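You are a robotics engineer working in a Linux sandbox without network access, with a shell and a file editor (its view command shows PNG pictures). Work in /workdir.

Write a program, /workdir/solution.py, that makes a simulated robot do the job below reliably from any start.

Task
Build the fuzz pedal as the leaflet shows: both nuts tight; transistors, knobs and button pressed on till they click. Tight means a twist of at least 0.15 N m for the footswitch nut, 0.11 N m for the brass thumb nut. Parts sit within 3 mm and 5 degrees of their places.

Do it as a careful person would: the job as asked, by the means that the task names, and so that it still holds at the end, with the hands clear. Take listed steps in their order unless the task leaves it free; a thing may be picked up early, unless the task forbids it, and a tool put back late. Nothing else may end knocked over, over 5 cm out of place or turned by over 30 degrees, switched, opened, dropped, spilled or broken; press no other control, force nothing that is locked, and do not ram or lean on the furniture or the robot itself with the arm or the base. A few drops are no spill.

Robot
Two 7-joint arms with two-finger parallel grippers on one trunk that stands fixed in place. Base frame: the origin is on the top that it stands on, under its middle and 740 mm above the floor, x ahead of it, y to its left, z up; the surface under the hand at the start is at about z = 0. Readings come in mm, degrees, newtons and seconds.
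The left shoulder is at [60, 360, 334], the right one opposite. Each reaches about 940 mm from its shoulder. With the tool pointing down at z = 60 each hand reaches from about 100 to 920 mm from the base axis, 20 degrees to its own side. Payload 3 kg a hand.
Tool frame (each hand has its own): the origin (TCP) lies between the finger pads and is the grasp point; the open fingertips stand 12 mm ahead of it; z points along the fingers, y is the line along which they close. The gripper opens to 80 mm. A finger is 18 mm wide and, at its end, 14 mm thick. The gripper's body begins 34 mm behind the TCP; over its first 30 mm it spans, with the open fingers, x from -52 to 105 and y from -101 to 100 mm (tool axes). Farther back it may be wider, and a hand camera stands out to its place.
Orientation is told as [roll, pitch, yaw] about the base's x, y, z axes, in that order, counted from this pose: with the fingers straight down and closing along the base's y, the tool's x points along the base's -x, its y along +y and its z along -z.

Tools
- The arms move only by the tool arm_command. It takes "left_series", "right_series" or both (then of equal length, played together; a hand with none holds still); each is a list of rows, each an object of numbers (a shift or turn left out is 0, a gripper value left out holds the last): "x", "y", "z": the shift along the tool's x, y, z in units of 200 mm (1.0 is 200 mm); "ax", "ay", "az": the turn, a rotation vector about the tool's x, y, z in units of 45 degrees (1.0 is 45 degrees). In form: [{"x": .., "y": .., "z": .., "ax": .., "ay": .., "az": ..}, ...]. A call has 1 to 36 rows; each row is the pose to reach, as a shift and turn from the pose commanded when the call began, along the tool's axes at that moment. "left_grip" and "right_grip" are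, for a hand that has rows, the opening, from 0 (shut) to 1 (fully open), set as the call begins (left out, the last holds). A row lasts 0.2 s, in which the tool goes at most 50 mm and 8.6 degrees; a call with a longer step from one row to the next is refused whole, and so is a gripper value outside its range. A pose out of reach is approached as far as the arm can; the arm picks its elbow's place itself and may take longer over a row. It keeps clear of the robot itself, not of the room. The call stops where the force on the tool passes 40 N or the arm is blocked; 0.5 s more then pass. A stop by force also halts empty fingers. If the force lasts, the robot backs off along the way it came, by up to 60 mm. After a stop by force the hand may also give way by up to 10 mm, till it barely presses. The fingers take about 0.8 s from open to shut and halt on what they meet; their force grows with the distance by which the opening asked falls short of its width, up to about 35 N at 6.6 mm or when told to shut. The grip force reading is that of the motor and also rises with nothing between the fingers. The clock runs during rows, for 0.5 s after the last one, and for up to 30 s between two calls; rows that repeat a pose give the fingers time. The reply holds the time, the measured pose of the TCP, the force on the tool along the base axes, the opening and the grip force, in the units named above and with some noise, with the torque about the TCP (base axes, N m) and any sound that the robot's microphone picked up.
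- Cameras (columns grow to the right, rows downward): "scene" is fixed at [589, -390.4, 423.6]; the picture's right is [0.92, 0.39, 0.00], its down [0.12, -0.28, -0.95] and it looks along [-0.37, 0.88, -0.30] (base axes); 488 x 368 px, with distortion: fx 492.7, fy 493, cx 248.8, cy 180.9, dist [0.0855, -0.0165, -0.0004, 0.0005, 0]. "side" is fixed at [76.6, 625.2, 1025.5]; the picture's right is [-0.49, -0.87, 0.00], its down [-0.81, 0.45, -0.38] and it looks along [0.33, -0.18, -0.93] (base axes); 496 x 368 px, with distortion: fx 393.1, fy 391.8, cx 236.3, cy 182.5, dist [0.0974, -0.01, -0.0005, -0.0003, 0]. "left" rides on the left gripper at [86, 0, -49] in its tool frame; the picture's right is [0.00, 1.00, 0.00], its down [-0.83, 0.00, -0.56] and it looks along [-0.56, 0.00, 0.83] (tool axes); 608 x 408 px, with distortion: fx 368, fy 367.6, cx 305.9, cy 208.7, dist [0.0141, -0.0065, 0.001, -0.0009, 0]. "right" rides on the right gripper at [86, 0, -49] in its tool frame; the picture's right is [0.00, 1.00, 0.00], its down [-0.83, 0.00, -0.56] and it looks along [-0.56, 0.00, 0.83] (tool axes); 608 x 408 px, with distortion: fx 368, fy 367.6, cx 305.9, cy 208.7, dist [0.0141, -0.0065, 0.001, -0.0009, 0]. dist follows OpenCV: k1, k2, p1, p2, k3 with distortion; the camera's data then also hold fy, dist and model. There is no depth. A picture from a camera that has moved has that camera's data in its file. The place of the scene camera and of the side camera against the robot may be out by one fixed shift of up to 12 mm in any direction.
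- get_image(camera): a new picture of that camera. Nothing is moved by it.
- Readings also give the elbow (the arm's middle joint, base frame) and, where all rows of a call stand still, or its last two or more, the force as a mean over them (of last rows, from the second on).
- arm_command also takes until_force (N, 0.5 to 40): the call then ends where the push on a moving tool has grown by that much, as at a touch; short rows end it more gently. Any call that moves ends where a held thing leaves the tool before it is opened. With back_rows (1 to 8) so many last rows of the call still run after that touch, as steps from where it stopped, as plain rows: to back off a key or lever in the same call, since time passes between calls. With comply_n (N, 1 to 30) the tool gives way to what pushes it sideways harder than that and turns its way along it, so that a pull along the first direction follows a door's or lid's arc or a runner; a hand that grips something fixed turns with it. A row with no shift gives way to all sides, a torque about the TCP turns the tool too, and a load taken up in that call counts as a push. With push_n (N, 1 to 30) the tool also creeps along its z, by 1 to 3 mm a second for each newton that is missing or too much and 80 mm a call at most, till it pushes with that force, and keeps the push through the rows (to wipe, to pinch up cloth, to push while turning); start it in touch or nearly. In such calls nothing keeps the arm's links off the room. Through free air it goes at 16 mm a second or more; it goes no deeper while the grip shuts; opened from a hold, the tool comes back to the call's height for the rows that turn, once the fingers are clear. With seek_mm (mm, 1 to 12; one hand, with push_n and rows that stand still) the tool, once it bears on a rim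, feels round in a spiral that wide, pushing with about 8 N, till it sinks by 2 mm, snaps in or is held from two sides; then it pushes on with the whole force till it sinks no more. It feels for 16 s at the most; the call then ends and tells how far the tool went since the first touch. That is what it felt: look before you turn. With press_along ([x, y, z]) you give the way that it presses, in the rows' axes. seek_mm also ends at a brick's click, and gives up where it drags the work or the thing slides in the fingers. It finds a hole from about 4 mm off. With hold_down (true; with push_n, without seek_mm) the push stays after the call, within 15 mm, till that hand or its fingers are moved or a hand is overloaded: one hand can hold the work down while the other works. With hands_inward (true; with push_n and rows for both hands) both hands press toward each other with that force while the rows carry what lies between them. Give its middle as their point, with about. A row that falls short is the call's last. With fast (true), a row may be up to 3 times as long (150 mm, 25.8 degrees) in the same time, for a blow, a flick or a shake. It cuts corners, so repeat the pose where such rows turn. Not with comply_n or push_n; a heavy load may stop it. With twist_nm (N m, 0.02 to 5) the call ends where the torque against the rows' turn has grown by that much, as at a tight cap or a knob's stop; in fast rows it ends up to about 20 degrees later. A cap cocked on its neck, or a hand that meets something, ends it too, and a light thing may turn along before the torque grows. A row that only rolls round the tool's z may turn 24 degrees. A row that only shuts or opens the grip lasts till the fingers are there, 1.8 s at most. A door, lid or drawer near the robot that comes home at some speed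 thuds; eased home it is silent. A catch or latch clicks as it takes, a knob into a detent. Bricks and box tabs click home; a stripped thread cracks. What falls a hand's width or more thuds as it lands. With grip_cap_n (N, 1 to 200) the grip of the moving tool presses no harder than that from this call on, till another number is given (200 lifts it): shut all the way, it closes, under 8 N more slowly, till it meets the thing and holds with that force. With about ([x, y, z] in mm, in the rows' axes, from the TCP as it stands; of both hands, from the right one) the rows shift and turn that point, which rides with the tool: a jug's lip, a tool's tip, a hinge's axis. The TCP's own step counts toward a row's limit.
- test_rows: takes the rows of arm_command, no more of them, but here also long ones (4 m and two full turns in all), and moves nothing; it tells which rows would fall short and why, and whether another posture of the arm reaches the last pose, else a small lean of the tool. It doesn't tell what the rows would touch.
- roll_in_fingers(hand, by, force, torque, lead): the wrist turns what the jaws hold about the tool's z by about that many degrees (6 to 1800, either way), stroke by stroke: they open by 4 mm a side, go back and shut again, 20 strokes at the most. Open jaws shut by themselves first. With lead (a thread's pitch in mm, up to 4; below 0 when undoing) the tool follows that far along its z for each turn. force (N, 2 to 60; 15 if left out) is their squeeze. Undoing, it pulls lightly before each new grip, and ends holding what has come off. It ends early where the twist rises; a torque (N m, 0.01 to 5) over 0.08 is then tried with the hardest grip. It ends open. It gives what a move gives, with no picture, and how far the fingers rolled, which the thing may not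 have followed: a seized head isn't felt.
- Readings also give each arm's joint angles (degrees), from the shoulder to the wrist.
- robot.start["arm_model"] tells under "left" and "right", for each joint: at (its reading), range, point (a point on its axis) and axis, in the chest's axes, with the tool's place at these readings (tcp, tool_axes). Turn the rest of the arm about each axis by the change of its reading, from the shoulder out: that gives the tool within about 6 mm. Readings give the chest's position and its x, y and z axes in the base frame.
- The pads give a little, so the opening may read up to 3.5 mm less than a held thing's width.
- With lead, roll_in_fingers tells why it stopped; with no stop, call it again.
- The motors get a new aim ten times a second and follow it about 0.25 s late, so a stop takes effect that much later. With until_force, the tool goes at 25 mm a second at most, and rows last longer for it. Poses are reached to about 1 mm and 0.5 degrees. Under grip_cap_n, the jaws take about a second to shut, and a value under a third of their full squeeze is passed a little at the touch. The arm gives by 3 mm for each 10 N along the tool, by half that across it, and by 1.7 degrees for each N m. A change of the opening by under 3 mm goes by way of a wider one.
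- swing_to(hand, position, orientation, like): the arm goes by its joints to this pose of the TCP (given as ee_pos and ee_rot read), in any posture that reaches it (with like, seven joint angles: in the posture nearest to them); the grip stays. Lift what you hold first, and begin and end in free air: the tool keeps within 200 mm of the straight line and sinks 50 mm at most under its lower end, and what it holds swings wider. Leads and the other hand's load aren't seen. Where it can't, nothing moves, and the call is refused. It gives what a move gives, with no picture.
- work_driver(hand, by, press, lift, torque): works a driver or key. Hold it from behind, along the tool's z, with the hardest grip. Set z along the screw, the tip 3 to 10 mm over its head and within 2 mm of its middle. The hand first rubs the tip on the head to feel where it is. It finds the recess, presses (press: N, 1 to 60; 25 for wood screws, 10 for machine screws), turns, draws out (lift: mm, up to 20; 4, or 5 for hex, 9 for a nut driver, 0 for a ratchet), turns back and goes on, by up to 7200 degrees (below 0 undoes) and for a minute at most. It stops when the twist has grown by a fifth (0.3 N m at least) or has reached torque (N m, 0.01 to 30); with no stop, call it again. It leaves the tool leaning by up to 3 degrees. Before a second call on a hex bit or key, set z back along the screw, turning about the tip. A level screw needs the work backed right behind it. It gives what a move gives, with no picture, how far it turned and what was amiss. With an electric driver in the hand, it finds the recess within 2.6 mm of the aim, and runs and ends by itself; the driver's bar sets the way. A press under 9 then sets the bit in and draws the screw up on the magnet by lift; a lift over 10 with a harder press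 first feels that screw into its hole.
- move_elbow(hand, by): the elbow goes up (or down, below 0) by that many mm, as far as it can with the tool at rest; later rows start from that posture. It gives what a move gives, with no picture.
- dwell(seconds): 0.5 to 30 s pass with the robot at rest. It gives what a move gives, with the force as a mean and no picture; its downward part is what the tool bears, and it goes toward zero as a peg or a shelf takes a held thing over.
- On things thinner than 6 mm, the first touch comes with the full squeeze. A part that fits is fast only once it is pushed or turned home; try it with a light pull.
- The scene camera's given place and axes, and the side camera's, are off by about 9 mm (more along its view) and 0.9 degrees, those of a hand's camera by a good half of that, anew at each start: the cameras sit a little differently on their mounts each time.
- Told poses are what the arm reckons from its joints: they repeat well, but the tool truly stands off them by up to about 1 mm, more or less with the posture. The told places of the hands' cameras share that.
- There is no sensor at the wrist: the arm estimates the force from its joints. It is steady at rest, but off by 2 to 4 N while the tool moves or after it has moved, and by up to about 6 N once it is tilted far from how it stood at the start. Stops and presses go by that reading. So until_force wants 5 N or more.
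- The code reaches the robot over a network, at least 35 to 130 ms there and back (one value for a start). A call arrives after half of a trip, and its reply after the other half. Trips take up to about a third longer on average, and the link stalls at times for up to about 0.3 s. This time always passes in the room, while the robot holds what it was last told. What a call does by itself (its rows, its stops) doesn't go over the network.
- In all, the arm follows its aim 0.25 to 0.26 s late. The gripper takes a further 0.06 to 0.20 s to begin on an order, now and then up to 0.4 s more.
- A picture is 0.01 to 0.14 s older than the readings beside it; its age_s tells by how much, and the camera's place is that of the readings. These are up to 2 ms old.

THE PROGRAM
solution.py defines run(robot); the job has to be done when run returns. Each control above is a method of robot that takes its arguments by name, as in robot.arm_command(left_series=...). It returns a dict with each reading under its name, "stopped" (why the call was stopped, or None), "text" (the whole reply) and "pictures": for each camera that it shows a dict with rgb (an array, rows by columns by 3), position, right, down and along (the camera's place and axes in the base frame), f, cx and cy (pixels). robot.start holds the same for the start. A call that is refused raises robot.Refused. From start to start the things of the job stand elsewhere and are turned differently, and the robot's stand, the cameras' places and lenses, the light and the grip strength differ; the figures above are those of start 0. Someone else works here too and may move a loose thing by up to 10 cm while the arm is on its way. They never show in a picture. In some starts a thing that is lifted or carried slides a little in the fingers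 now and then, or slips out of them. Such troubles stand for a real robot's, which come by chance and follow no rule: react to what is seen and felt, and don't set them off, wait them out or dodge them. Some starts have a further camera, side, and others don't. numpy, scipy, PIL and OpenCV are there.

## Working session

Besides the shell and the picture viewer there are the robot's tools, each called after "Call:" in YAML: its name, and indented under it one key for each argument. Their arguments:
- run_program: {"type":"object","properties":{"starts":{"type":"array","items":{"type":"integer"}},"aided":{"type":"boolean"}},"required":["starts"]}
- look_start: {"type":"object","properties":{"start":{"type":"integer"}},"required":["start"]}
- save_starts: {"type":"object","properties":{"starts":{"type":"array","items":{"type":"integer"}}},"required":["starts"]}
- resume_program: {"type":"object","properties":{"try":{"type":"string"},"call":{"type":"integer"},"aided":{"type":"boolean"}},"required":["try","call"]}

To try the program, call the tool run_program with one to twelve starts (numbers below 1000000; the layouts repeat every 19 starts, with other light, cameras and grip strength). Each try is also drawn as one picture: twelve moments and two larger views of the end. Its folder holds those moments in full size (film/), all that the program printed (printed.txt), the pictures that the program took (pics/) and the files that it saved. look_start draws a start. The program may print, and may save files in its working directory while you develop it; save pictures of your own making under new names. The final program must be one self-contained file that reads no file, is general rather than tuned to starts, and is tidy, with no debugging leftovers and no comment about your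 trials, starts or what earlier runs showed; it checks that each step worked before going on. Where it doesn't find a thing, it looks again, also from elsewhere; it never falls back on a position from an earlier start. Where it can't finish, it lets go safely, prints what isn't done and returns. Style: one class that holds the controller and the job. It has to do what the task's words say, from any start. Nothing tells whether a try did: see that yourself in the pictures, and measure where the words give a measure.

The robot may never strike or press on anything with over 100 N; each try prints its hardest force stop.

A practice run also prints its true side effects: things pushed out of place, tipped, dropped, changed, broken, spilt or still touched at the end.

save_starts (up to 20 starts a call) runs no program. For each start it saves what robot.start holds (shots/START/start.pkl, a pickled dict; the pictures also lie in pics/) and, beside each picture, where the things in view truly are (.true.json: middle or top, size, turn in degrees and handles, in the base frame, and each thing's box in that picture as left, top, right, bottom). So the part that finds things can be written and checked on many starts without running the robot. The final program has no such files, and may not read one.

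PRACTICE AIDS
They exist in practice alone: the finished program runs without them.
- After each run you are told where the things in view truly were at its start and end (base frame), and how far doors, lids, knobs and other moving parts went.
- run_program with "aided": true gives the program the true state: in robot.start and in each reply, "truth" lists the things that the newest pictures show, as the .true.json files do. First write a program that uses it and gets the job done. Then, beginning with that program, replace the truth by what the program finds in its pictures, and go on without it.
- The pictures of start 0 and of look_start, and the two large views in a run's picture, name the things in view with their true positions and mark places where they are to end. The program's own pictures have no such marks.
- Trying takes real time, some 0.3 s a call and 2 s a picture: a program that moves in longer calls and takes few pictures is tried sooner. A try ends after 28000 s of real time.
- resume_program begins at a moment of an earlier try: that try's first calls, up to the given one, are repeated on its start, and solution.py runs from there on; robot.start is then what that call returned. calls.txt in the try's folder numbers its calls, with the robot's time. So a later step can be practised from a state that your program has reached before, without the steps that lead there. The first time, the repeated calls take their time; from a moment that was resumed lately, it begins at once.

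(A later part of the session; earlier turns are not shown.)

```bash
cd /workdir && cat src/60_job.py; cat dev/dev0.py dev/full.py dev/mk.sh dev/sb.sh dev/all5.sh dev/t5.py dev/off.py dev/ed.py dev/show.py
```

```text
    # ---------------------------------------------------------------- the job

    def lower(self, arm, home, force):
        """Go straight down till home or a touch; gives how far short of home it ended, and whether a click came."""
        reply = self.move(arm, frame(z=home[2, 3] - arm.pose[2, 3] - 0.3 * force - 1.5) @ arm.aim, step=5, until_force=force)
        self.trace('down', force, offset(home, arm.pose), arm.force)
        return arm.pose[2, 3] - home[2, 3], 'snap' in reply['text'] or 'click' in reply['text']

    def feel_in(self, arm, home, step, forces):
        """Lower the held part into its seat, trying close by where it meets a rim."""
        for x, y in PECKS:
            if x or y:
                self.settle(arm, frame(z=short + 2.5) @ home @ frame(x, y))
            for force in forces:
                short, clicked = self.lower(arm, home, force)
                if clicked or short < 2:
                    return short, clicked
        raise RuntimeError(f'the {step.kind} did not go in')

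    def lay(self, arm, home, step):
        self.feel_in(arm, home, step, (7,))
        self.release(arm)

    def press(self, arm, home, step):
        short, clicked = self.feel_in(arm, home, step, (7, 13))
        for force in (13, 19, 26):
            if not clicked:
                short, clicked = self.lower(arm, home, force)
        if not clicked:
            raise RuntimeError(f'the {step.kind} did not click')
        self.release(arm)

    def screw(self, arm, home, step):
        """Run the nut down its thread till three strokes in a row meet the twist of a tight nut.

        Each stroke presses down a little, so that the pedal does not turn along.
        """
        width = HOLDS[step.kind][0][3]
        self.move(arm, frame(z=home[2, 3] - arm.pose[2, 3] + 4) @ arm.aim, step=5, until_force=20)
        self.trace('on thread', offset(home, arm.pose), arm.force)
        if arm.pose[2, 3] - home[2, 3] > 7:
            raise RuntimeError(f'the {step.kind} did not meet its thread')
        back, forth = self.roll_room(arm, arm.q, home)
        self.roll(arm, back)
        if arm.load:
            host = self.host(step)
            arm.load.seat, arm.load.pose, arm.load = host.seat @ step.seat, host.pose @ step.seat, None
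        start, turned, stops = frame(z=home[2, 3] - arm.aim[2, 3] + 1.3) @ arm.aim, 0.0, 0
        while stops < 3:
            if turned > 5000:
                raise RuntimeError(f'the {step.kind} did not get tight')
            reply = self.roll(arm, forth - back, 0, 1.5, twist_nm=TIGHT[step.kind] + 0.04)
            done, held = (offset(start, arm.pose)[5] + 40) % 360 - 40, abs(arm.gap - width + 1) < 2.5
            self.trace('stroke', forth - back, done, turned, bool(reply['stopped']), arm.pose[2, 3] - home[2, 3], arm.twist, arm.gap)
            self.roll(arm, -done, width + 6)
            if not held:
                raise RuntimeError(f'the fingers did not close on the {step.kind}')
            self.move(arm, start)
            turned += max(done, 40)
            stops = stops + 1 if reply['stopped'] and done < 45 else 0
        self.move(arm, above(arm.aim, HOVER))

    def approach(self, arm, step):
        """Bring the hand just over the step's seat; gives the tool pose with the part home."""
        host, grip = self.host(step), self.grips(step.kind)[0]
        seats = [host.pose @ step.seat]
        stances = self.placings(arm, seats) if arm.load else self.stances(arm, self.holds(step.kind, seats, [grip], 6, [host]))
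        if not stances:
            raise RuntimeError(f'the hand cannot get at the seat of the {step.kind}')
        if step.way == 'screw':
            stances = sorted(stances[:8], key=lambda each: each.cost - np.ptp(self.roll_room(arm, each.posture, each.tool)) / 40)
        seat = inverse(host.pose) @ stances[0].place

        def home():
            return host.pose @ seat @ (inverse(arm.load.grip) if arm.load else grip.pose)

        self.reach(arm, self.vantage(arm, stances[0].posture, host))
        views = [self.look(arm)]
        self.locate(host, views, 12)
        if arm.load:
            self.check_grip(arm, views[-1])
        self.move(arm, frame(z=HOVER) @ home(), frame(z=step.entry + 6) @ home(), opening=None if arm.load else grip.width + 6)
        views.append(self.look(arm))
        self.locate(host, views)
        if arm.load:
            self.check_grip(arm, views[-1])
        self.settle(arm, frame(z=step.entry + 3) @ home())
        self.trace('over', offset(home(), arm.pose))
        return home()

    def confirm(self, arm, thing, step):
        """See that the part sits in its seat, and count it as built in."""
        host, known = self.host(step), thing.pose
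        seat = min((step.seat @ frame(yaw=turn) for turn in SYMMETRY.get(thing.kind, ANY_TURN)),
                   key=lambda pose: abs(offset(host.pose @ pose, known)[5]))
        if step.way == 'screw':
            self.locate(host, [self.look_at(arm, host)], 6)
        thing.pose = frame(z=1.5 * (step.way == 'screw')) @ host.pose @ seat
        view = self.look_at(arm, thing)
        spread = (0.3, 0.3, 4, 0, 0, 0) if step.way == 'screw' else (1.5, 1.5, 1, 0, 0, 2)
        share, count = self.fit([thing], [view], spread, reaches=(6, 4, 2.5, 1.5))
        error = offset(host.pose @ seat, thing.pose)
        self.trace('confirm', thing.kind, share, count, error)
        if step.way == 'screw' and (share < 0.3 or error[2] > 1.5):
            thing.pose = host.pose @ seat
            raise RuntimeError(f'the {step.kind} is not all the way down')
        if share < 0.3 or length(error[:3]) > 3:
            self.lose(thing)
            raise RuntimeError(f'the {step.kind} is not in its seat')
        thing.seat = host.seat @ seat @ nudge(error * (1, 1, 0, 0, 0, 1) * (thing.kind in LARGE))
        self.put(host, host.pose)

    def host(self, step):
        return next(thing for thing in self.things if thing.kind == step.host)

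    def effort(self, place):
        """The cost of the hardest step on a base at this place."""
        if not self.fittings:
            built = [SimpleNamespace(kind='base', pose=np.eye(4))]
            for step in STEPS:
                seat = next(thing.pose for thing in built if thing.kind == step.host) @ step.seat
                self.fittings.append([hold.tool for hold in self.holds(step.kind, [seat], self.grips(step.kind), 5, built)])
                built.append(SimpleNamespace(kind=step.kind, pose=seat))
        hardest = 0.0
        for step, tools in zip(STEPS, self.fittings):
            costs, wanted = [99.0], 10 if step.way == 'screw' else 1
            for arm in self.arms[::-1]:
                if min(costs) > max(hardest, 4) and hardest < 99:
                    costs += [cost for cost, _, _ in self.options(arm, place @ np.array(tools), HOVER, 15)[wanted - 1:wanted]]
            hardest = max(hardest, min(costs))
        return hardest

    def lay_out(self):
        """Give the bare base a place where the arms can work on it and the pedal will be in no part's way."""
        base, loose = self.things[0], self.loose()
        fixed = [thing for thing in self.known(base) if not among(thing, loose)]
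        takes = [self.takes(thing, fixed) for thing in loose]
        stuck = [thing for thing in loose if not self.takes(thing, fixed + [base])]

        def pedal(place):
            return [SimpleNamespace(kind='cover', pose=place @ frame(z=z)) for z in (0, 22)]

        def in_the_way(place):
            return [thing for thing, ways in zip(loose, takes) if ways and not any(
                self.hand_gap([take.tool], take.grip.width + 10, pedal(place))[0] > 2 for take in ways)]

        def trouble(place):
            moves = sum(30 if among(thing, stuck) else 2 for thing in in_the_way(place))
            return max(self.effort(place), 4) + moves + 2.5 * (place is not base.pose)

        places, self.reserved = [base.pose], []
        if trouble(base.pose) > 6.5:
            large = [thing for thing in self.known(base) if thing.kind in LARGE or thing.kind not in HOLDS]
            for things in (self.known(base), large):
                places += self.free_places(base, base.pose[:3, 3], 0, heading(base.pose), things)
        for place in sorted(places, key=trouble)[:6]:
            self.reserved, staying = pedal(place), place is base.pose
            blocking = in_the_way(place) + [thing for thing in loose if not staying and self.apart(thing, self.reserved[0]) < 12]
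            cleared = all(self.relocate(thing, lambda: self.free_places(thing, place[:3, 3], 200))
                          for thing in loose if among(thing, blocking))
            if cleared and (staying or self.relocate(base, lambda: [place])):
                break
        self.reserved = []

    def fetch(self, step):
        """Take a loose part for the step in a grip that allows to fit it; gives the arm."""
        loose = [thing for thing in self.things if thing.kind == step.kind and thing.seat is None]
        seat = self.host(step).pose @ step.seat

        def suits(place):
            known, thing.pose = thing.pose, place
            plan, thing.pose = self.plan(thing, [seat]), known
            return plan

        def places():
            return self.free_places(thing, seat[:3, 3], yaw=heading(seat))

        for _ in range(3):
            plans = [plan for plan in (self.plan(thing, [seat]) for thing in loose) if plan]
            if plans:
                plan = min(plans, key=lambda plan: plan.cost)
                self.pick(plan)
                return plan.take.arm
            for thing in sorted(loose, key=lambda thing: not self.takes(thing, self.known(thing))):
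                if self.relocate(thing, lambda: filter(suits, places())) or self.relocate(thing, places):
                    break
            else:
                break
        raise RuntimeError(f'the {step.kind} is out of reach')

    def do_step(self, step):
        self.find_missing()
        if step is STEPS[0]:
            self.lay_out()
        thing = next(thing for thing in self.things if thing.kind == step.kind)
        if step.way == 'screw' and thing.seat is not None:
            arm = min(self.arms, key=self.idle)
        else:
            arm = self.fetch(step)
            thing = arm.load
        getattr(self, step.way)(arm, self.approach(arm, step), step)
        self.confirm(arm, thing, step)

    def recover(self):
        """Draw the hands up out of the work and put back what they hold."""
        for arm in self.arms:
            if arm.pose[2, 3] < 130:
                self.move(arm, above(arm.aim, 135 - arm.pose[2, 3]))
            if arm.load:
                thing, origin = arm.load, arm.load.origin
                thing.origin = None
                self.set_down(arm, self.free_places(thing, arm.pose[:3, 3]) if origin is None else [origin])

    def persist(self, action, *arguments):
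        """Do something, starting afresh after each setback; gives the last setback if it never worked."""
        for attempt in range(ATTEMPTS):
            self.whim = min(attempt, 3)
            try:
                if attempt:
                    self.recover()
                action(*arguments)
                return None
            except (RuntimeError, self.robot.Refused) as setback:
                self.trace('SETBACK', setback)
                reason = setback
        return reason

    def park(self):
        for arm in sorted(self.arms, key=lambda arm: arm.pose[2, 3]):
            self.reach(arm, arm.parked)

    def build(self):
        todo = list(STEPS)
        trouble = self.persist(self.find_all)
        while todo and not trouble:
            self.trace('==== STEP', todo[0].kind)
            for arm in self.arms:
                arm.refused.clear()
            trouble = self.persist(self.do_step, todo[0])
            if not trouble:
                todo.pop(0)
        if trouble:
            print(f'Not done: {", ".join(step.kind for step in todo)} ({trouble}).')
            self.persist(self.recover)
        self.persist(self.park)




import pickle,time
np.set_printoptions(suppress=True, precision=2, linewidth=200)
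KIND={'pedal base':'base','pedal battery':'battery','fuzz circuit board':'board','spacer':'spacer','footswitch':'footswitch','pedal cover':'cover','transistor':'transistor','pedal knob':'knob','footswitch nut':'footswitch nut','brass thumb nut':'thumb nut','footswitch button':'button'}
def fmt(w):
    if isinstance(w,(float,np.floating)): return f'{w:.2f}'
    if isinstance(w,SimpleNamespace): return getattr(w,'name',getattr(w,'kind','?'))
    return str(w)
class Dev(PedalBuilder):
    n=0; calls=0; now=0; reply={}
    def trace(self,*words):
        if words[0]=='swing':
            arm,end,there=words[1:]
            if there and np.abs(arm.q-end).max()<0.06: return
            words=('swing ended elsewhere',arm.name,np.degrees(end).round(),np.degrees(arm.q).round())
        with open('trace.txt','a') as f: print(f'[{self.now:.0f}s #{self.calls} p{self.n-1}]',*map(fmt,words),file=f)
    def log(self,*words):
        self.trace('LOG',*words)
    def call(self,control,**a):
        r=super().call(control,**a); self.calls+=1; self.now=r.get('t',0); self.reply=r
        if r['stopped'] and not ('changed by as much' in r['stopped'] or 'twist_nm' in a) or 'leant' in r['text'] or 'heard' in r['text'].lower() or 'click' in r['text'].lower() or 'thud' in r['text'].lower() or 'push_n' in a or control not in('arm_command','swing_to','dwell'):
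            self.trace('  >',control,{k:v for k,v in a.items() if 'series' not in k},r['stopped'] and ('TOUCH' if 'changed by as much' in r['stopped'] else r['stopped']),'|',' / '.join(l for l in r['text'].split('\n') if not l.startswith(('left_','right_','chest','t:','stopped in','left joints','right joints'))))
        return r
    def look(self,arm):
        r=self.robot.get_image(camera=arm.name); pic=r['pictures'][arm.name]; self.calls+=1; self.truth=r.get('truth')
        for t in self.truth or []:
            if arm.load and KIND.get(t['name'])==arm.load.kind and length(t['centre']-arm.pose[:3,3])<45:
                mid=carry(arm.pose@arm.load.grip,np.array([0,0,t['size'][2]/2-.3])); d=(t['centre']-mid)@arm.pose[:3,:3]
                self.trace('    true in hand',d.round(1),'tilt',t['tilt'],'yaw',round((t['yaw']+90-heading(arm.pose@arm.load.grip)+180)%360-180))
        d=dict(pic=pic,arm=arm.name,pose=arm.pose,gap=arm.gap,camera=arm.camera,truth=self.truth,things=[dict(vars(t)) for t in self.things],load=[t is arm.load for t in self.things])
        pickle.dump(d,open(f'shot_{self.n:03d}.pkl','wb')); self.n+=1
        return self.make_view(arm,pic)
    def save(self,name):
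        pickle.dump(dict(things=self.things,wall=self.wall,leaflet=self.leaflet,arms=[(a.camera,a.calibrated,a.load,a.aim) for a in self.arms]),open(f'state_{name}.pkl','wb')); self.trace('saved',name)
    def restore(self,f):
        d=pickle.load(open(f,'rb')); self.things=d['things']; self.wall=d['wall']; self.leaflet=d['leaflet']
        for a,s in zip(self.arms,d['arms']): a.camera,a.calibrated,a.load,a.aim=s
    def tell(self,kind):
        for t in self.reply.get('truth') or self.truth or []:
            if KIND.get(t['name'])==kind: print('    truth',kind,t['centre'],t['yaw']+90,t['tilt'],t['foot_top_z'])
    def from_shot(self,f):
        d=pickle.load(open(f,'rb')); self.things=[SimpleNamespace(**t) for t in d['things']]
        arm=self.arms[d['arm']=='right']; arm.camera=d['camera']; arm.calibrated=True
        for t,l in zip(self.things,d['load']):
            if l: arm.load=t
    def confirm(self,arm,thing,step):
        super().confirm(arm,thing,step)
        for t in self.truth or []:
            if KIND.get(t['name'])==thing.kind and length(t['centre'][:2]-thing.pose[:2,3])<12: self.trace('    true seat',thing.kind,(t['centre'][:2]-thing.pose[:2,3]).round(1),'foot',t['foot_top_z'][0],'want',thing.pose[2,3],'tilt',t['tilt'])
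        self.save(f'{self.calls}')
def resumed(robot,run,shot=None,state=None):
    d=f'/workdir/runs/{run}/'; st=pickle.load(open(d+'start.pkl','rb')); now=robot.start
    class R:
        Refused=robot.Refused; start={**st,**{k:v for k,v in now.items() if k.startswith(('left_','right_'))}}
        def __getattr__(s,n): return getattr(robot,n)
    pics=st['pictures']; b0=type('R0',(),{'start':st,'Refused':robot.Refused}); cams=[a.camera for a in Dev(b0).arms]
    b=Dev(R())
    for a,c in zip(b.arms,cams): a.camera=c
    if state: b.restore(d+f'state_{state}.pkl')
    if shot is not None: b.from_shot(d+f'shot_{shot:03d}.pkl')
    for a in b.arms: a.aim=a.pose
    return b
def brief(r): return ' / '.join(l for l in r['text'].split('\n') if not l.startswith(('left_','right_','chest','t:','left joints','right joints')))
def rows_to(arm,pose,n=1): return {arm.name+'_series':[dict(zip(('x','y','z','ax','ay','az'),(offset(arm.aim,pose)*(i+1)/n/np.repeat([200,45],3)).tolist())) for i in range(n)]}

def run(robot):
    pickle.dump(robot.start,open('start.pkl','wb'))
    b=Dev(robot); t0=time.time()
    try: b.build()
    finally: print('setbacks',open('trace.txt').read().count('SETBACK'),'real',round(time.time()-t0))
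#!/bin/bash
cd /workdir; cat src/*.py dev/dev0.py "$@" > solution.py; python3 -m py_compile solution.py && wc -l solution.py
#!/bin/bash
# setbacks with context
cd /workdir; for d in runs/$1*; do echo "== $d"; grep -B${2:-2} -E "SETBACK|SLID|refused" $d/trace.txt | grep -v "^--" | cut -c1-${3:-230} | tr -s ' ' | head -${4:-40}; done
cd /workdir; export OMP_NUM_THREADS=1 OPENBLAS_NUM_THREADS=1; echo ${@:-$(seq 0 18)} | xargs -n1 -P2 sh -c 'timeout 280 python3 dev/t5.py $0 > /tmp/m_$0.txt 2>&1'; for s in ${@:-$(seq 0 18)}; do cat /tmp/m_$s.txt; done | python3 -c "
import sys,re
s=sys.stdin.read(); s=re.sub(r'\s*\n\s+',' | ',s); s=re.sub(r' +',' ',s).replace('[ ','[').replace('. ',' ').replace('.]',']'); s=re.sub(r' lean (\d+) at \[(\S+) \S+ \S+\]',r' L\1',s); s=re.sub(r'\] -?\d+ ',']',s); print(s.replace('| |','|').replace('shift ','').replace('right ','R').replace('left ','L').replace('footswitch','fs').replace('transistor','tr'))"
exec(open('/workdir/dev/off.py').read())
class Mock(PedalBuilder):
    def trace(self,*w):
        if w[0]=='SETBACK': self.out.append(f'\n   SETBACK {w[1]}\n  ')
    def travel(self,arm,goal):
        o=self.other(arm); o.q=o.parked
        p=self.route(arm,goal)
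        if p is None: self.out.append('NOWAY'); arm.refused.append(goal); return False
        if arm.load:
            tr=self.links(arm,np.vstack([np.linspace(a,b,12) for a,b in zip(p,p[1:])]))[:,7]
            tilt=np.degrees(np.arccos((tr@arm.load.grip)[:,2,2].min())); z=(tr@arm.load.grip)[:,2,3].max()
            if tilt>15 or z>200: self.out.append(f'(tilt{tilt:.0f} z{z:.0f})')
        arm.q=goal; arm.pose=arm.aim=self.links(arm,goal)[0,7]; return True
    def pick(self,plan):
        t,arm=plan.thing,plan.take.arm; self.put(t,plan.take.place); self.reach(arm,self.vantage(arm,plan.take.posture,t)); arm.q=plan.take.posture
        t.grip=inverse(plan.take.grip.pose); t.origin=t.pose; arm.load=t; arm.gap=t.width=plan.take.grip.width; self.last=plan
    def set_down(self,arm,places):
        s=self.placings(arm,places)
        if not s: raise RuntimeError('no placing')
        self.reach(arm,s[0].posture); t,arm.load=arm.load,None; g=self.last.take.grip.pose
        self.out.append(f'\n   shift {t.kind} {t.pose[:2,3].round()} {heading(t.pose):.0f} -> {s[0].place[:2,3].round()} {heading(s[0].place):.0f} {arm.name} c{self.last.cost:.0f} lean {np.degrees(np.arccos(-g[2,2])):.0f} at {g[:3,3].round()}\n  '); self.put(t,s[0].place)
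    def find_missing(self): pass
    def recover(self):
        for a in self.arms:
            if a.load: t,a.load=a.load,None; self.put(t,t.origin)
    def do_step(self,step):
        if step is STEPS[0]: self.lay_out()
        arm=self.fetch(step); t=arm.load; host=self.host(step); S=self.placings(arm,[host.pose@step.seat])
        if not S: raise RuntimeError('no stance')
        ex=''
        if step.way=='screw':
            S=sorted(S[:8],key=lambda e:e.cost-np.ptp(self.roll_room(arm,e.posture,e.tool))/40); ex=f'/{np.ptp(self.roll_room(arm,S[0].posture,S[0].tool))}'
        self.reach(arm,self.vantage(arm,S[0].posture,host)); v=self.blank(arm); v.tool=arm.pose; n=len(self.outline(v,host)[0])
        arm.q=S[0].posture; arm.load=None; t.seat=host.seat@step.seat; self.put(host,host.pose); self.out.append(f'{arm.name[0]}{self.last.cost:.0f}{ex}'+(f'[see{n}]' if n<80 else ''))
for s in map(int,sys.argv[1:]) if sys.argv[1:] else range(19):
    b=world(s); b.__class__=Mock; b.out=[]; t0=time.time()
    for a in b.arms: a.q=a.parked
    for step in STEPS:
        if not [t for t in b.things if t.kind==step.kind and t.seat is None]: b.out.append('MISSING'); continue
        for a in b.arms: a.refused.clear()
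        ATTEMPTS=2
        if b.persist(b.do_step,step):
            t=[t for t in b.things if t.kind==step.kind and t.seat is None][0]; b.out.append(f'FAILED {t.pose[:2,3]}'); t.seat=b.host(step).seat@step.seat; b.put(b.things[0],b.things[0].pose)
    print(s,*b.out,f'({time.time()-t0:.0f}s)',flush=True)
import pickle,glob,sys,time,json
exec(''.join(open(f).read() for f in sorted(glob.glob('/workdir/src/*.py'))))
exec(open('/workdir/dev/truth.py').read())
np.set_printoptions(suppress=True, precision=2, linewidth=200)
KIND={'pedal base':'base','pedal battery':'battery','fuzz circuit board':'board','spacer':'spacer','footswitch':'footswitch','pedal cover':'cover','transistor':'transistor','pedal knob':'knob','footswitch nut':'footswitch nut','brass thumb nut':'thumb nut','footswitch button':'button'}
def builder(start):
    class R: Refused=KeyError
    R.start=pickle.load(open(f'/workdir/shots/{start%19}/start.pkl','rb'))
    return PedalBuilder(R)
def overlay(b,view,things,zoom=2,crop=None):
    im=cv2.resize(np.clip(view.raw if hasattr(view,'raw') else view.rgb,0,255).astype(np.uint8)[...,::-1].copy(),None,fx=zoom,fy=zoom,interpolation=cv2.INTER_CUBIC)
    allp=[]
    for t in things:
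        P,uv,n=b.outline(view,t)
        if len(P)<2: continue
        d,w=b.nearest_edges(view,uv,n,1.5); allp.append(uv)
        for p,a,c in zip((uv+.5)*zoom-.5,d,w): cv2.circle(im,(int(round(p[0])),int(round(p[1]))),1 if zoom>1.5 else 0,(255,0,255) if c>.3 and abs(a)<.9 else (255,255,0),-1)
    if crop:
        c=(np.vstack(allp).min(0)+np.vstack(allp).max(0))/2*zoom if allp else (300*zoom,200*zoom)
        im=cv2.getRectSubPix(im,crop,(float(int(c[0]))+.5,float(int(c[1]))+.5))
    return im
def sheet(T,cols,out='/workdir/pics/s.png'):
    T=list(T)
    while len(T)%cols: T.append(T[0]*0)
    cv2.imwrite(out,np.vstack([np.hstack(T[r:r+cols]) for r in range(0,len(T),cols)]))
def shot(b,run,i):
    d=pickle.load(open(glob.glob(f'/workdir/runs/{run}*/shot_{i:03d}.pkl')[0],'rb'))
    arm=b.arms[d['arm']=='right']; arm.pose=d['pose']; arm.gap=d['gap']; arm.camera=d['camera']
    b.things=[SimpleNamespace(**t) for t in d['things']]; arm.load=None
    for t,l in zip(b.things,d['load']):
        if l: arm.load=t; t.pose=arm.pose@t.grip
    v=b.make_view(arm,d['pic']); v.raw=d['pic']['rgb']; v.truth=d['truth']; return v
def world(start):
    b=builder(start); T=truth(start); s=start%19; b.things=[]
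    for d in sorted(glob.glob('/workdir/runs/02[78]_start*/survey.pkl')):
        if int(d.split('start')[1].split('/')[0])%19==s:
            T=T+[t for t in pickle.load(open(d,'rb'))['truth'] if not any(u['name']==t['name'] and length(np.subtract(u['centre'],t['centre']))<8 for u in T)]
    b.wall={2:648,17:648,0:848,18:848}.get(s,548)
    for t in T:
        if t['name']=='pedal leaflet': b.leaflet=frame(*t['centre'][:2],0,t['yaw']+90)@frame(-96.5)
        if t['name'] in KIND: b.things.append(SimpleNamespace(kind=KIND[t['name']],pose=frame(t['centre'][0],t['centre'][1],0,t['yaw']+90),seat=None,near=None))
    b.things.sort(key=lambda t:t.kind!='base'); b.things[0].seat=np.eye(4)
    b.things+=[SimpleNamespace(kind=k,pose=frame(x,b.wall-684),seat=None) for k,x in zip(STRANGERS,(235,300,365,436))]
    if s==0: b.leaflet=frame(513,568,0,1)
    if s==2: b.leaflet=frame(525,270.5,0,0)
    for a in b.arms: a.calibrated=True
    return b
SEATS=[('battery',30,0,6),('board',27.5,0,26),('transistor',10,13.5,27.65),('transistor',10,-13.5,27.65),('spacer',-14,0,27.65),('spacer',70,0,27.65),('footswitch',-62,0,18),('cover',0,0,6),('thumb nut',70,0,49),('footswitch nut',-62,0,49),('knob',38,14.5,50),('knob',38,-14.5,50),('button',-62,0,60)]
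def survey_data(start):
    d=glob.glob(f'/workdir/runs/*_start{start}/survey.pkl')[-1][:-11]; S=pickle.load(open(d+'/survey.pkl','rb'))
    class R: Refused=KeyError
    R.start=pickle.load(open(d+'/start.pkl','rb')); b=PedalBuilder(R); b.wall,b.leaflet=S['wall'],S['leaflet']; views=[]
    b.cams0=[a.camera for a in b.arms]
    for f in sorted(glob.glob(d+'/shot_*.pkl'))[:S['n']]:
        s=pickle.load(open(f,'rb')); arm=b.arms[s['arm']=='right']; arm.pose=s['pose']; arm.gap=s['gap']
        v=b.make_view(arm,s['pic']); v.raw=s['pic']['rgb']; views.append(v)
    for a,c,k in zip(b.arms,S['cams'],S['cal']): a.camera,a.calibrated=c,k
    K={**KIND,'control knob':'guitar knob','switch tip':'guitar switch tip'}
    b.true=[SimpleNamespace(kind=K[t['name']],pose=frame(*t['centre'][:2],0,t['yaw']+90)) for t in S['truth'] if t['name'] in K]
    b.all_true=S['truth']
    return b,views
def sub(f,a,b,n=1):
    f={'H':'00_head','I':'10_init','A':'20_arm','S':'30_see','F':'40_find','G':'50_handle','J':'60_job'}.get(f,f); f=f if '/' in f else f'/workdir/src/{f}.py'
    s=open(f).read(); assert s.count(a)>=1,(f,a); open(f,'w').write(s.replace(a,b) if n==0 else s.replace(a,b,n))
def between(f,a,b,new):
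    f={'H':'00_head','I':'10_init','A':'20_arm','S':'30_see','F':'40_find','G':'50_handle','J':'60_job'}.get(f,f); f=f if '/' in f else f'/workdir/src/{f}.py'
    s=open(f).read(); i=s.index(a); j=s.index(b,i) if b else len(s); open(f,'w').write(s[:i]+new+s[j:])
exec(open('/workdir/dev/off.py').read())
# show.py run cols zoom overlay ids...
run=sys.argv[1]; b=builder(int(glob.glob(f'/workdir/runs/{run}*')[0].split('start')[1])); T=[]
ids=[]
for a in sys.argv[5:]: ids+=list(range(int(a.split('-')[0]),int(a.split('-')[-1])+1))
for i in ids:
    v=shot(b,run,i); im=overlay(b,v,[t for t in b.things if t.pose is not None] if sys.argv[4]=="1" else [],float(sys.argv[3])); cv2.putText(im,str(i),(3,14),0,0.5,(0,255,255)); T.append(im)
sheet(T,int(sys.argv[2]))
```

```bash
cd /workdir && bash dev/mk.sh dev/full.py && cp -r src src_v2
```

```text
1712 solution.py
```

Call:
run_program:
  starts: [95,98,102,107,100,96]
  aided: true

```text
start 95: the program ran to its end; ended at 679 s after 350 calls; force stops 0; side effects: none; picture: runs/040_start95/film.png
truly, at the start (base frame, mm): pedal base middle [224.0, 680.0, 29.0], turned -179.0 degrees; pedal battery middle [407.0, 278.0, 9.0], turned 88.0 degrees; fuzz circuit board middle [267.0, 399.0, 18.0], turned 128.0 degrees; spacer middle [439.0, 616.0, 9.0], turned 2.0 degrees; spacer middle [382.0, 512.0, 9.0], turned 148.0 degrees; footswitch middle [213.0, 314.0, 25.0], turned 126.0 degrees; pedal cover middle [398.0, 704.0, 22.0], turned -91.0 degrees; transistor middle [410.0, 457.0, 8.0], turned 12.0 degrees; pedal knob middle [211.0, 530.0, 8.0], turned 126.0 degrees; transistor middle [296.0, 226.0, 8.0], turned 54.0 degrees; pedal knob middle [261.0, 510.0, 8.0], turned -89.0 degrees; footswitch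 nut middle [408.0, 572.0, 5.0], turned 139.0 degrees; brass thumb nut middle [358.0, 555.0, 6.0], turned 83.0 degrees; footswitch button middle [171.0, 532.0, 6.0], turned -84.0 degrees; guitar leaflet middle [620.0, -150.0, 133.0], turned -90.0 degrees; switch tip middle [436.0, 165.0, 9.0], turned -90.0 degrees
truly, at the end (base frame, mm): pedal base middle [171.0, 688.0, 29.0], turned -90.0 degrees; pedal battery middle [202.0, 688.0, 15.0], turned -90.0 degrees; fuzz circuit board middle [201.0, 599.0, 18.0], turned 90.0 degrees; spacer middle [439.0, 616.0, 9.0], turned 2.0 degrees; spacer middle [382.0, 512.0, 9.0], turned 148.0 degrees; footswitch middle [213.0, 314.0, 25.0], turned 126.0 degrees; pedal cover middle [400.0, 705.0, 22.0], turned -91.0 degrees; transistor middle [410.0, 457.0, 8.0], turned 12.0 degrees; pedal knob middle [211.0, 530.0, 8.0], turned 126.0 degrees; transistor middle [296.0, 226.0, 8.0], turned 54.0 degrees; pedal knob middle [261.0, 510.0, 8.0], turned -89.0 degrees; footswitch nut middle [408.0, 572.0, 5.0], turned 139.0 degrees; brass thumb nut middle [358.0, 555.0, 6.0], turned 83.0 degrees; footswitch button middle [171.0, 532.0, 6.0], turned -84.0 degrees
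Not done: board, transistor, transistor, spacer, spacer, footswitch, cover, thumb nut, footswitch nut, knob, knob, button (the board is out of reach).
setbacks 7 real 630

start 98: the program ran to its end; ended at 800 s after 549 calls; force stops 0; side effects: none; picture: runs/040_start98/film.png
truly, at the start (base frame, mm): pedal base middle [286.0, 208.0, 29.0], turned 92.0 degrees; pedal battery middle [435.0, 274.0, 9.0], turned 29.0 degrees; fuzz circuit board middle [233.0, -33.0, 18.0], turned -178.0 degrees; spacer middle [384.0, 61.0, 9.0], turned -169.0 degrees; spacer middle [409.0, 177.0, 9.0], turned 39.0 degrees; footswitch middle [482.0, -78.0, 25.0], turned -169.0 degrees; pedal cover middle [378.0, 412.0, 22.0], turned -155.0 degrees; transistor middle [299.0, 20.0, 8.0], turned -33.0 degrees; transistor middle [473.0, 194.0, 8.0], turned -154.0 degrees; pedal knob middle [97.0, 189.0, 8.0], turned 20.0 degrees; footswitch nut middle [409.0, 129.0, 5.0], turned -113.0 degrees; brass thumb nut middle [438.0, 219.0, 6.0], turned 35.0 degrees; footswitch button middle [195.0, 306.0, 6.0], turned -13.0 degrees; pedal leaflet middle [601.0, 221.0, 133.0], turned -88.0 degrees; switch tip middle [436.0, -135.0, 9.0], turned -90.0 degrees; control knob middle [366.0, -135.0, 8.0], turned -90.0 degrees
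truly, at the end (base frame, mm): pedal base middle [284.0, 212.0, 29.0], turned 92.0 degrees; pedal battery middle [253.0, 210.0, 15.0], turned 92.0 degrees; fuzz circuit board middle [256.0, 211.0, 44.0], turned 92.0 degrees; spacer middle [298.0, 212.0, 37.0], turned 44.0 degrees; spacer middle [214.0, 209.0, 37.0], turned 88.0 degrees; footswitch middle [346.0, 214.0, 43.0], turned 178.0 degrees; pedal cover middle [283.0, 212.0, 28.0], turned 92.0 degrees; transistor middle [274.0, 198.0, 36.0], turned -16.0 degrees; pedal knob middle [246.0, 196.0, 59.0], turned 25.0 degrees; transistor middle [273.0, 225.0, 36.0], turned -91.0 degrees; pedal knob middle [245.0, 225.0, 59.0], turned 36.0 degrees; footswitch nut middle [346.0, 214.0, 53.0], turned -151.0 degrees; brass thumb nut middle [214.0, 210.0, 54.0], turned 114.0 degrees; footswitch button middle [346.0, 214.0, 67.0], turned 33.0 degrees
setbacks 2 real 692

start 102: the program ran to its end; ended at 2262 s after 1344 calls; force stops 0; side effects: none; picture: runs/040_start102/film.png
truly, at the start (base frame, mm): pedal base middle [396.0, 163.0, 29.0], turned -75.0 degrees; pedal battery middle [237.0, 137.0, 9.0], turned -152.0 degrees; fuzz circuit board middle [250.0, 36.0, 18.0], turned -88.0 degrees; spacer middle [337.0, -62.0, 9.0], turned -91.0 degrees; spacer middle [150.0, -6.0, 9.0], turned 130.0 degrees; footswitch middle [455.0, 51.0, 25.0], turned 74.0 degrees; pedal cover middle [347.0, 288.0, 22.0], turned 84.0 degrees; transistor middle [229.0, 264.0, 8.0], turned -97.0 degrees; pedal knob middle [258.0, 198.0, 8.0], turned 38.0 degrees; transistor middle [330.0, 28.0, 8.0], turned -139.0 degrees; pedal knob middle [175.0, 315.0, 8.0], turned -80.0 degrees; footswitch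 nut middle [89.0, 228.0, 5.0], turned 80.0 degrees; brass thumb nut middle [372.0, 363.0, 6.0], turned -13.0 degrees; footswitch button middle [436.0, 357.0, 6.0], turned 138.0 degrees; pedal leaflet middle [613.0, 176.0, 133.0], turned -89.0 degrees; switch tip middle [436.0, -135.0, 9.0], turned -90.0 degrees
truly, at the end (base frame, mm): pedal base middle [397.0, 190.0, 29.0], turned -99.0 degrees; pedal battery middle [426.0, 185.0, 15.0], turned -100.0 degrees; fuzz circuit board middle [424.0, 186.0, 44.0], turned -99.0 degrees; spacer middle [384.0, 193.0, 37.0], turned 171.0 degrees; spacer middle [466.0, 179.0, 37.0], turned -25.0 degrees; footswitch middle [336.0, 201.0, 43.0], turned 81.0 degrees; pedal cover middle [398.0, 190.0, 27.0], turned -100.0 degrees; transistor middle [404.0, 175.0, 36.0], turned -154.0 degrees; pedal knob middle [258.0, 198.0, 8.0], turned 38.0 degrees; transistor middle [409.0, 202.0, 36.0], turned -150.0 degrees; pedal knob middle [175.0, 315.0, 8.0], turned -80.0 degrees; footswitch nut middle [89.0, 228.0, 5.0], turned 80.0 degrees; brass thumb nut middle [466.0, 178.0, 54.0], turned -45.0 degrees; footswitch button middle [436.0, 357.0, 6.0], turned 138.0 degrees
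Not done: thumb nut, footswitch nut, knob, knob, button (the thumb nut did not get tight).
setbacks 7 real 1772

start 107: the program ran to its end; ended at 717 s after 475 calls; force stops 0; side effects: none; picture: runs/040_start107/film.png
truly, at the start (base frame, mm): pedal base middle [321.0, 201.0, 29.0], turned -84.0 degrees; pedal battery middle [326.0, 108.0, 9.0], turned 152.0 degrees; fuzz circuit board middle [179.0, -20.0, 18.0], turned -105.0 degrees; spacer middle [294.0, 14.0, 9.0], turned -12.0 degrees; spacer middle [401.0, 100.0, 9.0], turned -101.0 degrees; footswitch middle [138.0, 162.0, 25.0], turned -149.0 degrees; pedal cover middle [378.0, 338.0, 22.0], turned -101.0 degrees; transistor middle [454.0, 96.0, 8.0], turned 84.0 degrees; pedal knob middle [226.0, 61.0, 8.0], turned -114.0 degrees; transistor middle [303.0, -33.0, 8.0], turned -130.0 degrees; pedal knob middle [454.0, 151.0, 8.0], turned -112.0 degrees; footswitch nut middle [370.0, 487.0, 5.0], turned 170.0 degrees; brass thumb nut middle [300.0, 414.0, 6.0], turned -75.0 degrees; footswitch button middle [168.0, 347.0, 6.0], turned -76.0 degrees; pedal leaflet middle [608.0, 166.0, 133.0], turned -93.0 degrees; switch tip middle [436.0, -135.0, 9.0], turned -90.0 degrees
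truly, at the end (base frame, mm): pedal base middle [366.0, 241.0, 29.0], turned -61.0 degrees; pedal battery middle [391.0, 255.0, 15.0], turned -61.0 degrees; fuzz circuit board middle [390.0, 255.0, 44.0], turned -61.0 degrees; spacer middle [353.0, 234.0, 37.0], turned 29.0 degrees; spacer middle [427.0, 275.0, 37.0], turned -40.0 degrees; footswitch middle [312.0, 211.0, 43.0], turned -153.0 degrees; pedal cover middle [366.0, 241.0, 28.0], turned -61.0 degrees; transistor middle [381.0, 234.0, 36.0], turned 130.0 degrees; pedal knob middle [226.0, 61.0, 8.0], turned -114.0 degrees; transistor middle [368.0, 258.0, 36.0], turned 3.0 degrees; pedal knob middle [454.0, 151.0, 8.0], turned -112.0 degrees; footswitch nut middle [312.0, 211.0, 53.0], turned -179.0 degrees; brass thumb nut middle [427.0, 275.0, 54.0], turned -32.0 degrees; footswitch button middle [168.0, 347.0, 6.0], turned -76.0 degrees
Not done: footswitch nut, knob, knob, button (the footswitch nut did not meet its thread).
setbacks 9 real 610

start 100: the program ran to its end; ended at 1142 s after 738 calls; force stops 0; side effects: none; picture: runs/040_start100/film.png
truly, at the start (base frame, mm): pedal base middle [412.0, 138.0, 29.0], turned 88.0 degrees; pedal battery middle [348.0, -1.0, 9.0], turned 138.0 degrees; fuzz circuit board middle [272.0, 291.0, 18.0], turned -84.0 degrees; spacer middle [261.0, -67.0, 9.0], turned 73.0 degrees; spacer middle [289.0, -36.0, 9.0], turned 76.0 degrees; footswitch middle [436.0, -5.0, 25.0], turned -68.0 degrees; pedal cover middle [119.0, 158.0, 22.0], turned -158.0 degrees; transistor middle [196.0, -110.0, 8.0], turned -47.0 degrees; pedal knob middle [372.0, 376.0, 8.0], turned -75.0 degrees; transistor middle [253.0, 186.0, 8.0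], turned -79.0 degrees; pedal knob middle [297.0, 237.0, 8.0], turned -95.0 degrees; footswitch nut middle [200.0, 395.0, 5.0], turned 165.0 degrees; brass thumb nut middle [452.0, 246.0, 6.0], turned -81.0 degrees; footswitch button middle [210.0, 172.0, 6.0], turned 40.0 degrees; pedal leaflet middle [620.0, 170.0, 133.0], turned -90.0 degrees; switch tip middle [436.0, -135.0, 9.0], turned -90.0 degrees
truly, at the end (base frame, mm): pedal base middle [340.0, 142.0, 29.0], turned 117.0 degrees; pedal battery middle [313.0, 129.0, 15.0], turned 117.0 degrees; fuzz circuit board middle [314.0, 130.0, 44.0], turned 117.0 degrees; spacer middle [277.0, 110.0, 37.0], turned 86.0 degrees; spacer middle [353.0, 148.0, 37.0], turned 72.0 degrees; footswitch middle [371.0, -16.0, 10.0], turned -67.0 degrees; pedal cover middle [119.0, 158.0, 22.0], turned -158.0 degrees; transistor middle [324.0, 149.0, 36.0], turned -5.0 degrees; pedal knob middle [372.0, 376.0, 8.0], turned -75.0 degrees; transistor middle [336.0, 125.0, 36.0], turned -66.0 degrees; pedal knob middle [297.0, 237.0, 8.0], turned -95.0 degrees; footswitch nut middle [200.0, 395.0, 5.0], turned 165.0 degrees; brass thumb nut middle [452.0, 246.0, 6.0], turned -81.0 degrees; footswitch button middle [210.0, 172.0, 6.0], turned 40.0 degrees
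Not done: footswitch, cover, thumb nut, footswitch nut, knob, knob, button (the footswitch is nowhere to be seen).
setbacks 8 real 863

start 96: the program ran to its end; ended at 828 s after 576 calls; force stops 0; side effects: none; picture: runs/040_start96/film.png
truly, at the start (base frame, mm): pedal base middle [254.0, 181.0, 29.0], turned -105.0 degrees; pedal battery middle [425.0, 124.0, 9.0], turned 81.0 degrees; fuzz circuit board middle [414.0, 41.0, 18.0], turned 87.0 degrees; spacer middle [468.0, -38.0, 9.0], turned 107.0 degrees; spacer middle [97.0, 52.0, 9.0], turned -55.0 degrees; footswitch middle [495.0, -82.0, 25.0], turned 51.0 degrees; pedal cover middle [347.0, 280.0, 22.0], turned -88.0 degrees; transistor middle [311.0, 3.0, 8.0], turned 75.0 degrees; pedal knob middle [232.0, 332.0, 8.0], turned 67.0 degrees; transistor middle [325.0, 58.0, 8.0], turned 25.0 degrees; pedal knob middle [204.0, 282.0, 8.0], turned -14.0 degrees; footswitch nut middle [494.0, 486.0, 5.0], turned -106.0 degrees; brass thumb nut middle [355.0, 356.0, 6.0], turned -53.0 degrees; footswitch button middle [290.0, 382.0, 6.0], turned -141.0 degrees; pedal leaflet middle [622.0, 141.0, 133.0], turned -90.0 degrees; switch tip middle [436.0, -135.0, 9.0], turned -90.0 degrees
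truly, at the end (base frame, mm): pedal base middle [264.0, 177.0, 29.0], turned -100.0 degrees; pedal battery middle [294.0, 171.0, 15.0], turned -100.0 degrees; fuzz circuit board middle [291.0, 173.0, 44.0], turned -100.0 degrees; spacer middle [250.0, 180.0, 37.0], turned 111.0 degrees; spacer middle [333.0, 165.0, 37.0], turned -127.0 degrees; footswitch middle [203.0, 188.0, 43.0], turned 169.0 degrees; pedal cover middle [264.0, 177.0, 28.0], turned -100.0 degrees; transistor middle [272.0, 163.0, 36.0], turned 140.0 degrees; pedal knob middle [299.0, 157.0, 59.0], turned 117.0 degrees; transistor middle [277.0, 189.0, 36.0], turned 36.0 degrees; pedal knob middle [304.0, 185.0, 59.0], turned -160.0 degrees; footswitch nut middle [203.0, 188.0, 53.0], turned -74.0 degrees; brass thumb nut middle [333.0, 165.0, 54.0], turned -102.0 degrees; footswitch button middle [203.0, 188.0, 67.0], turned -121.0 degrees
setbacks 4 real 704
```

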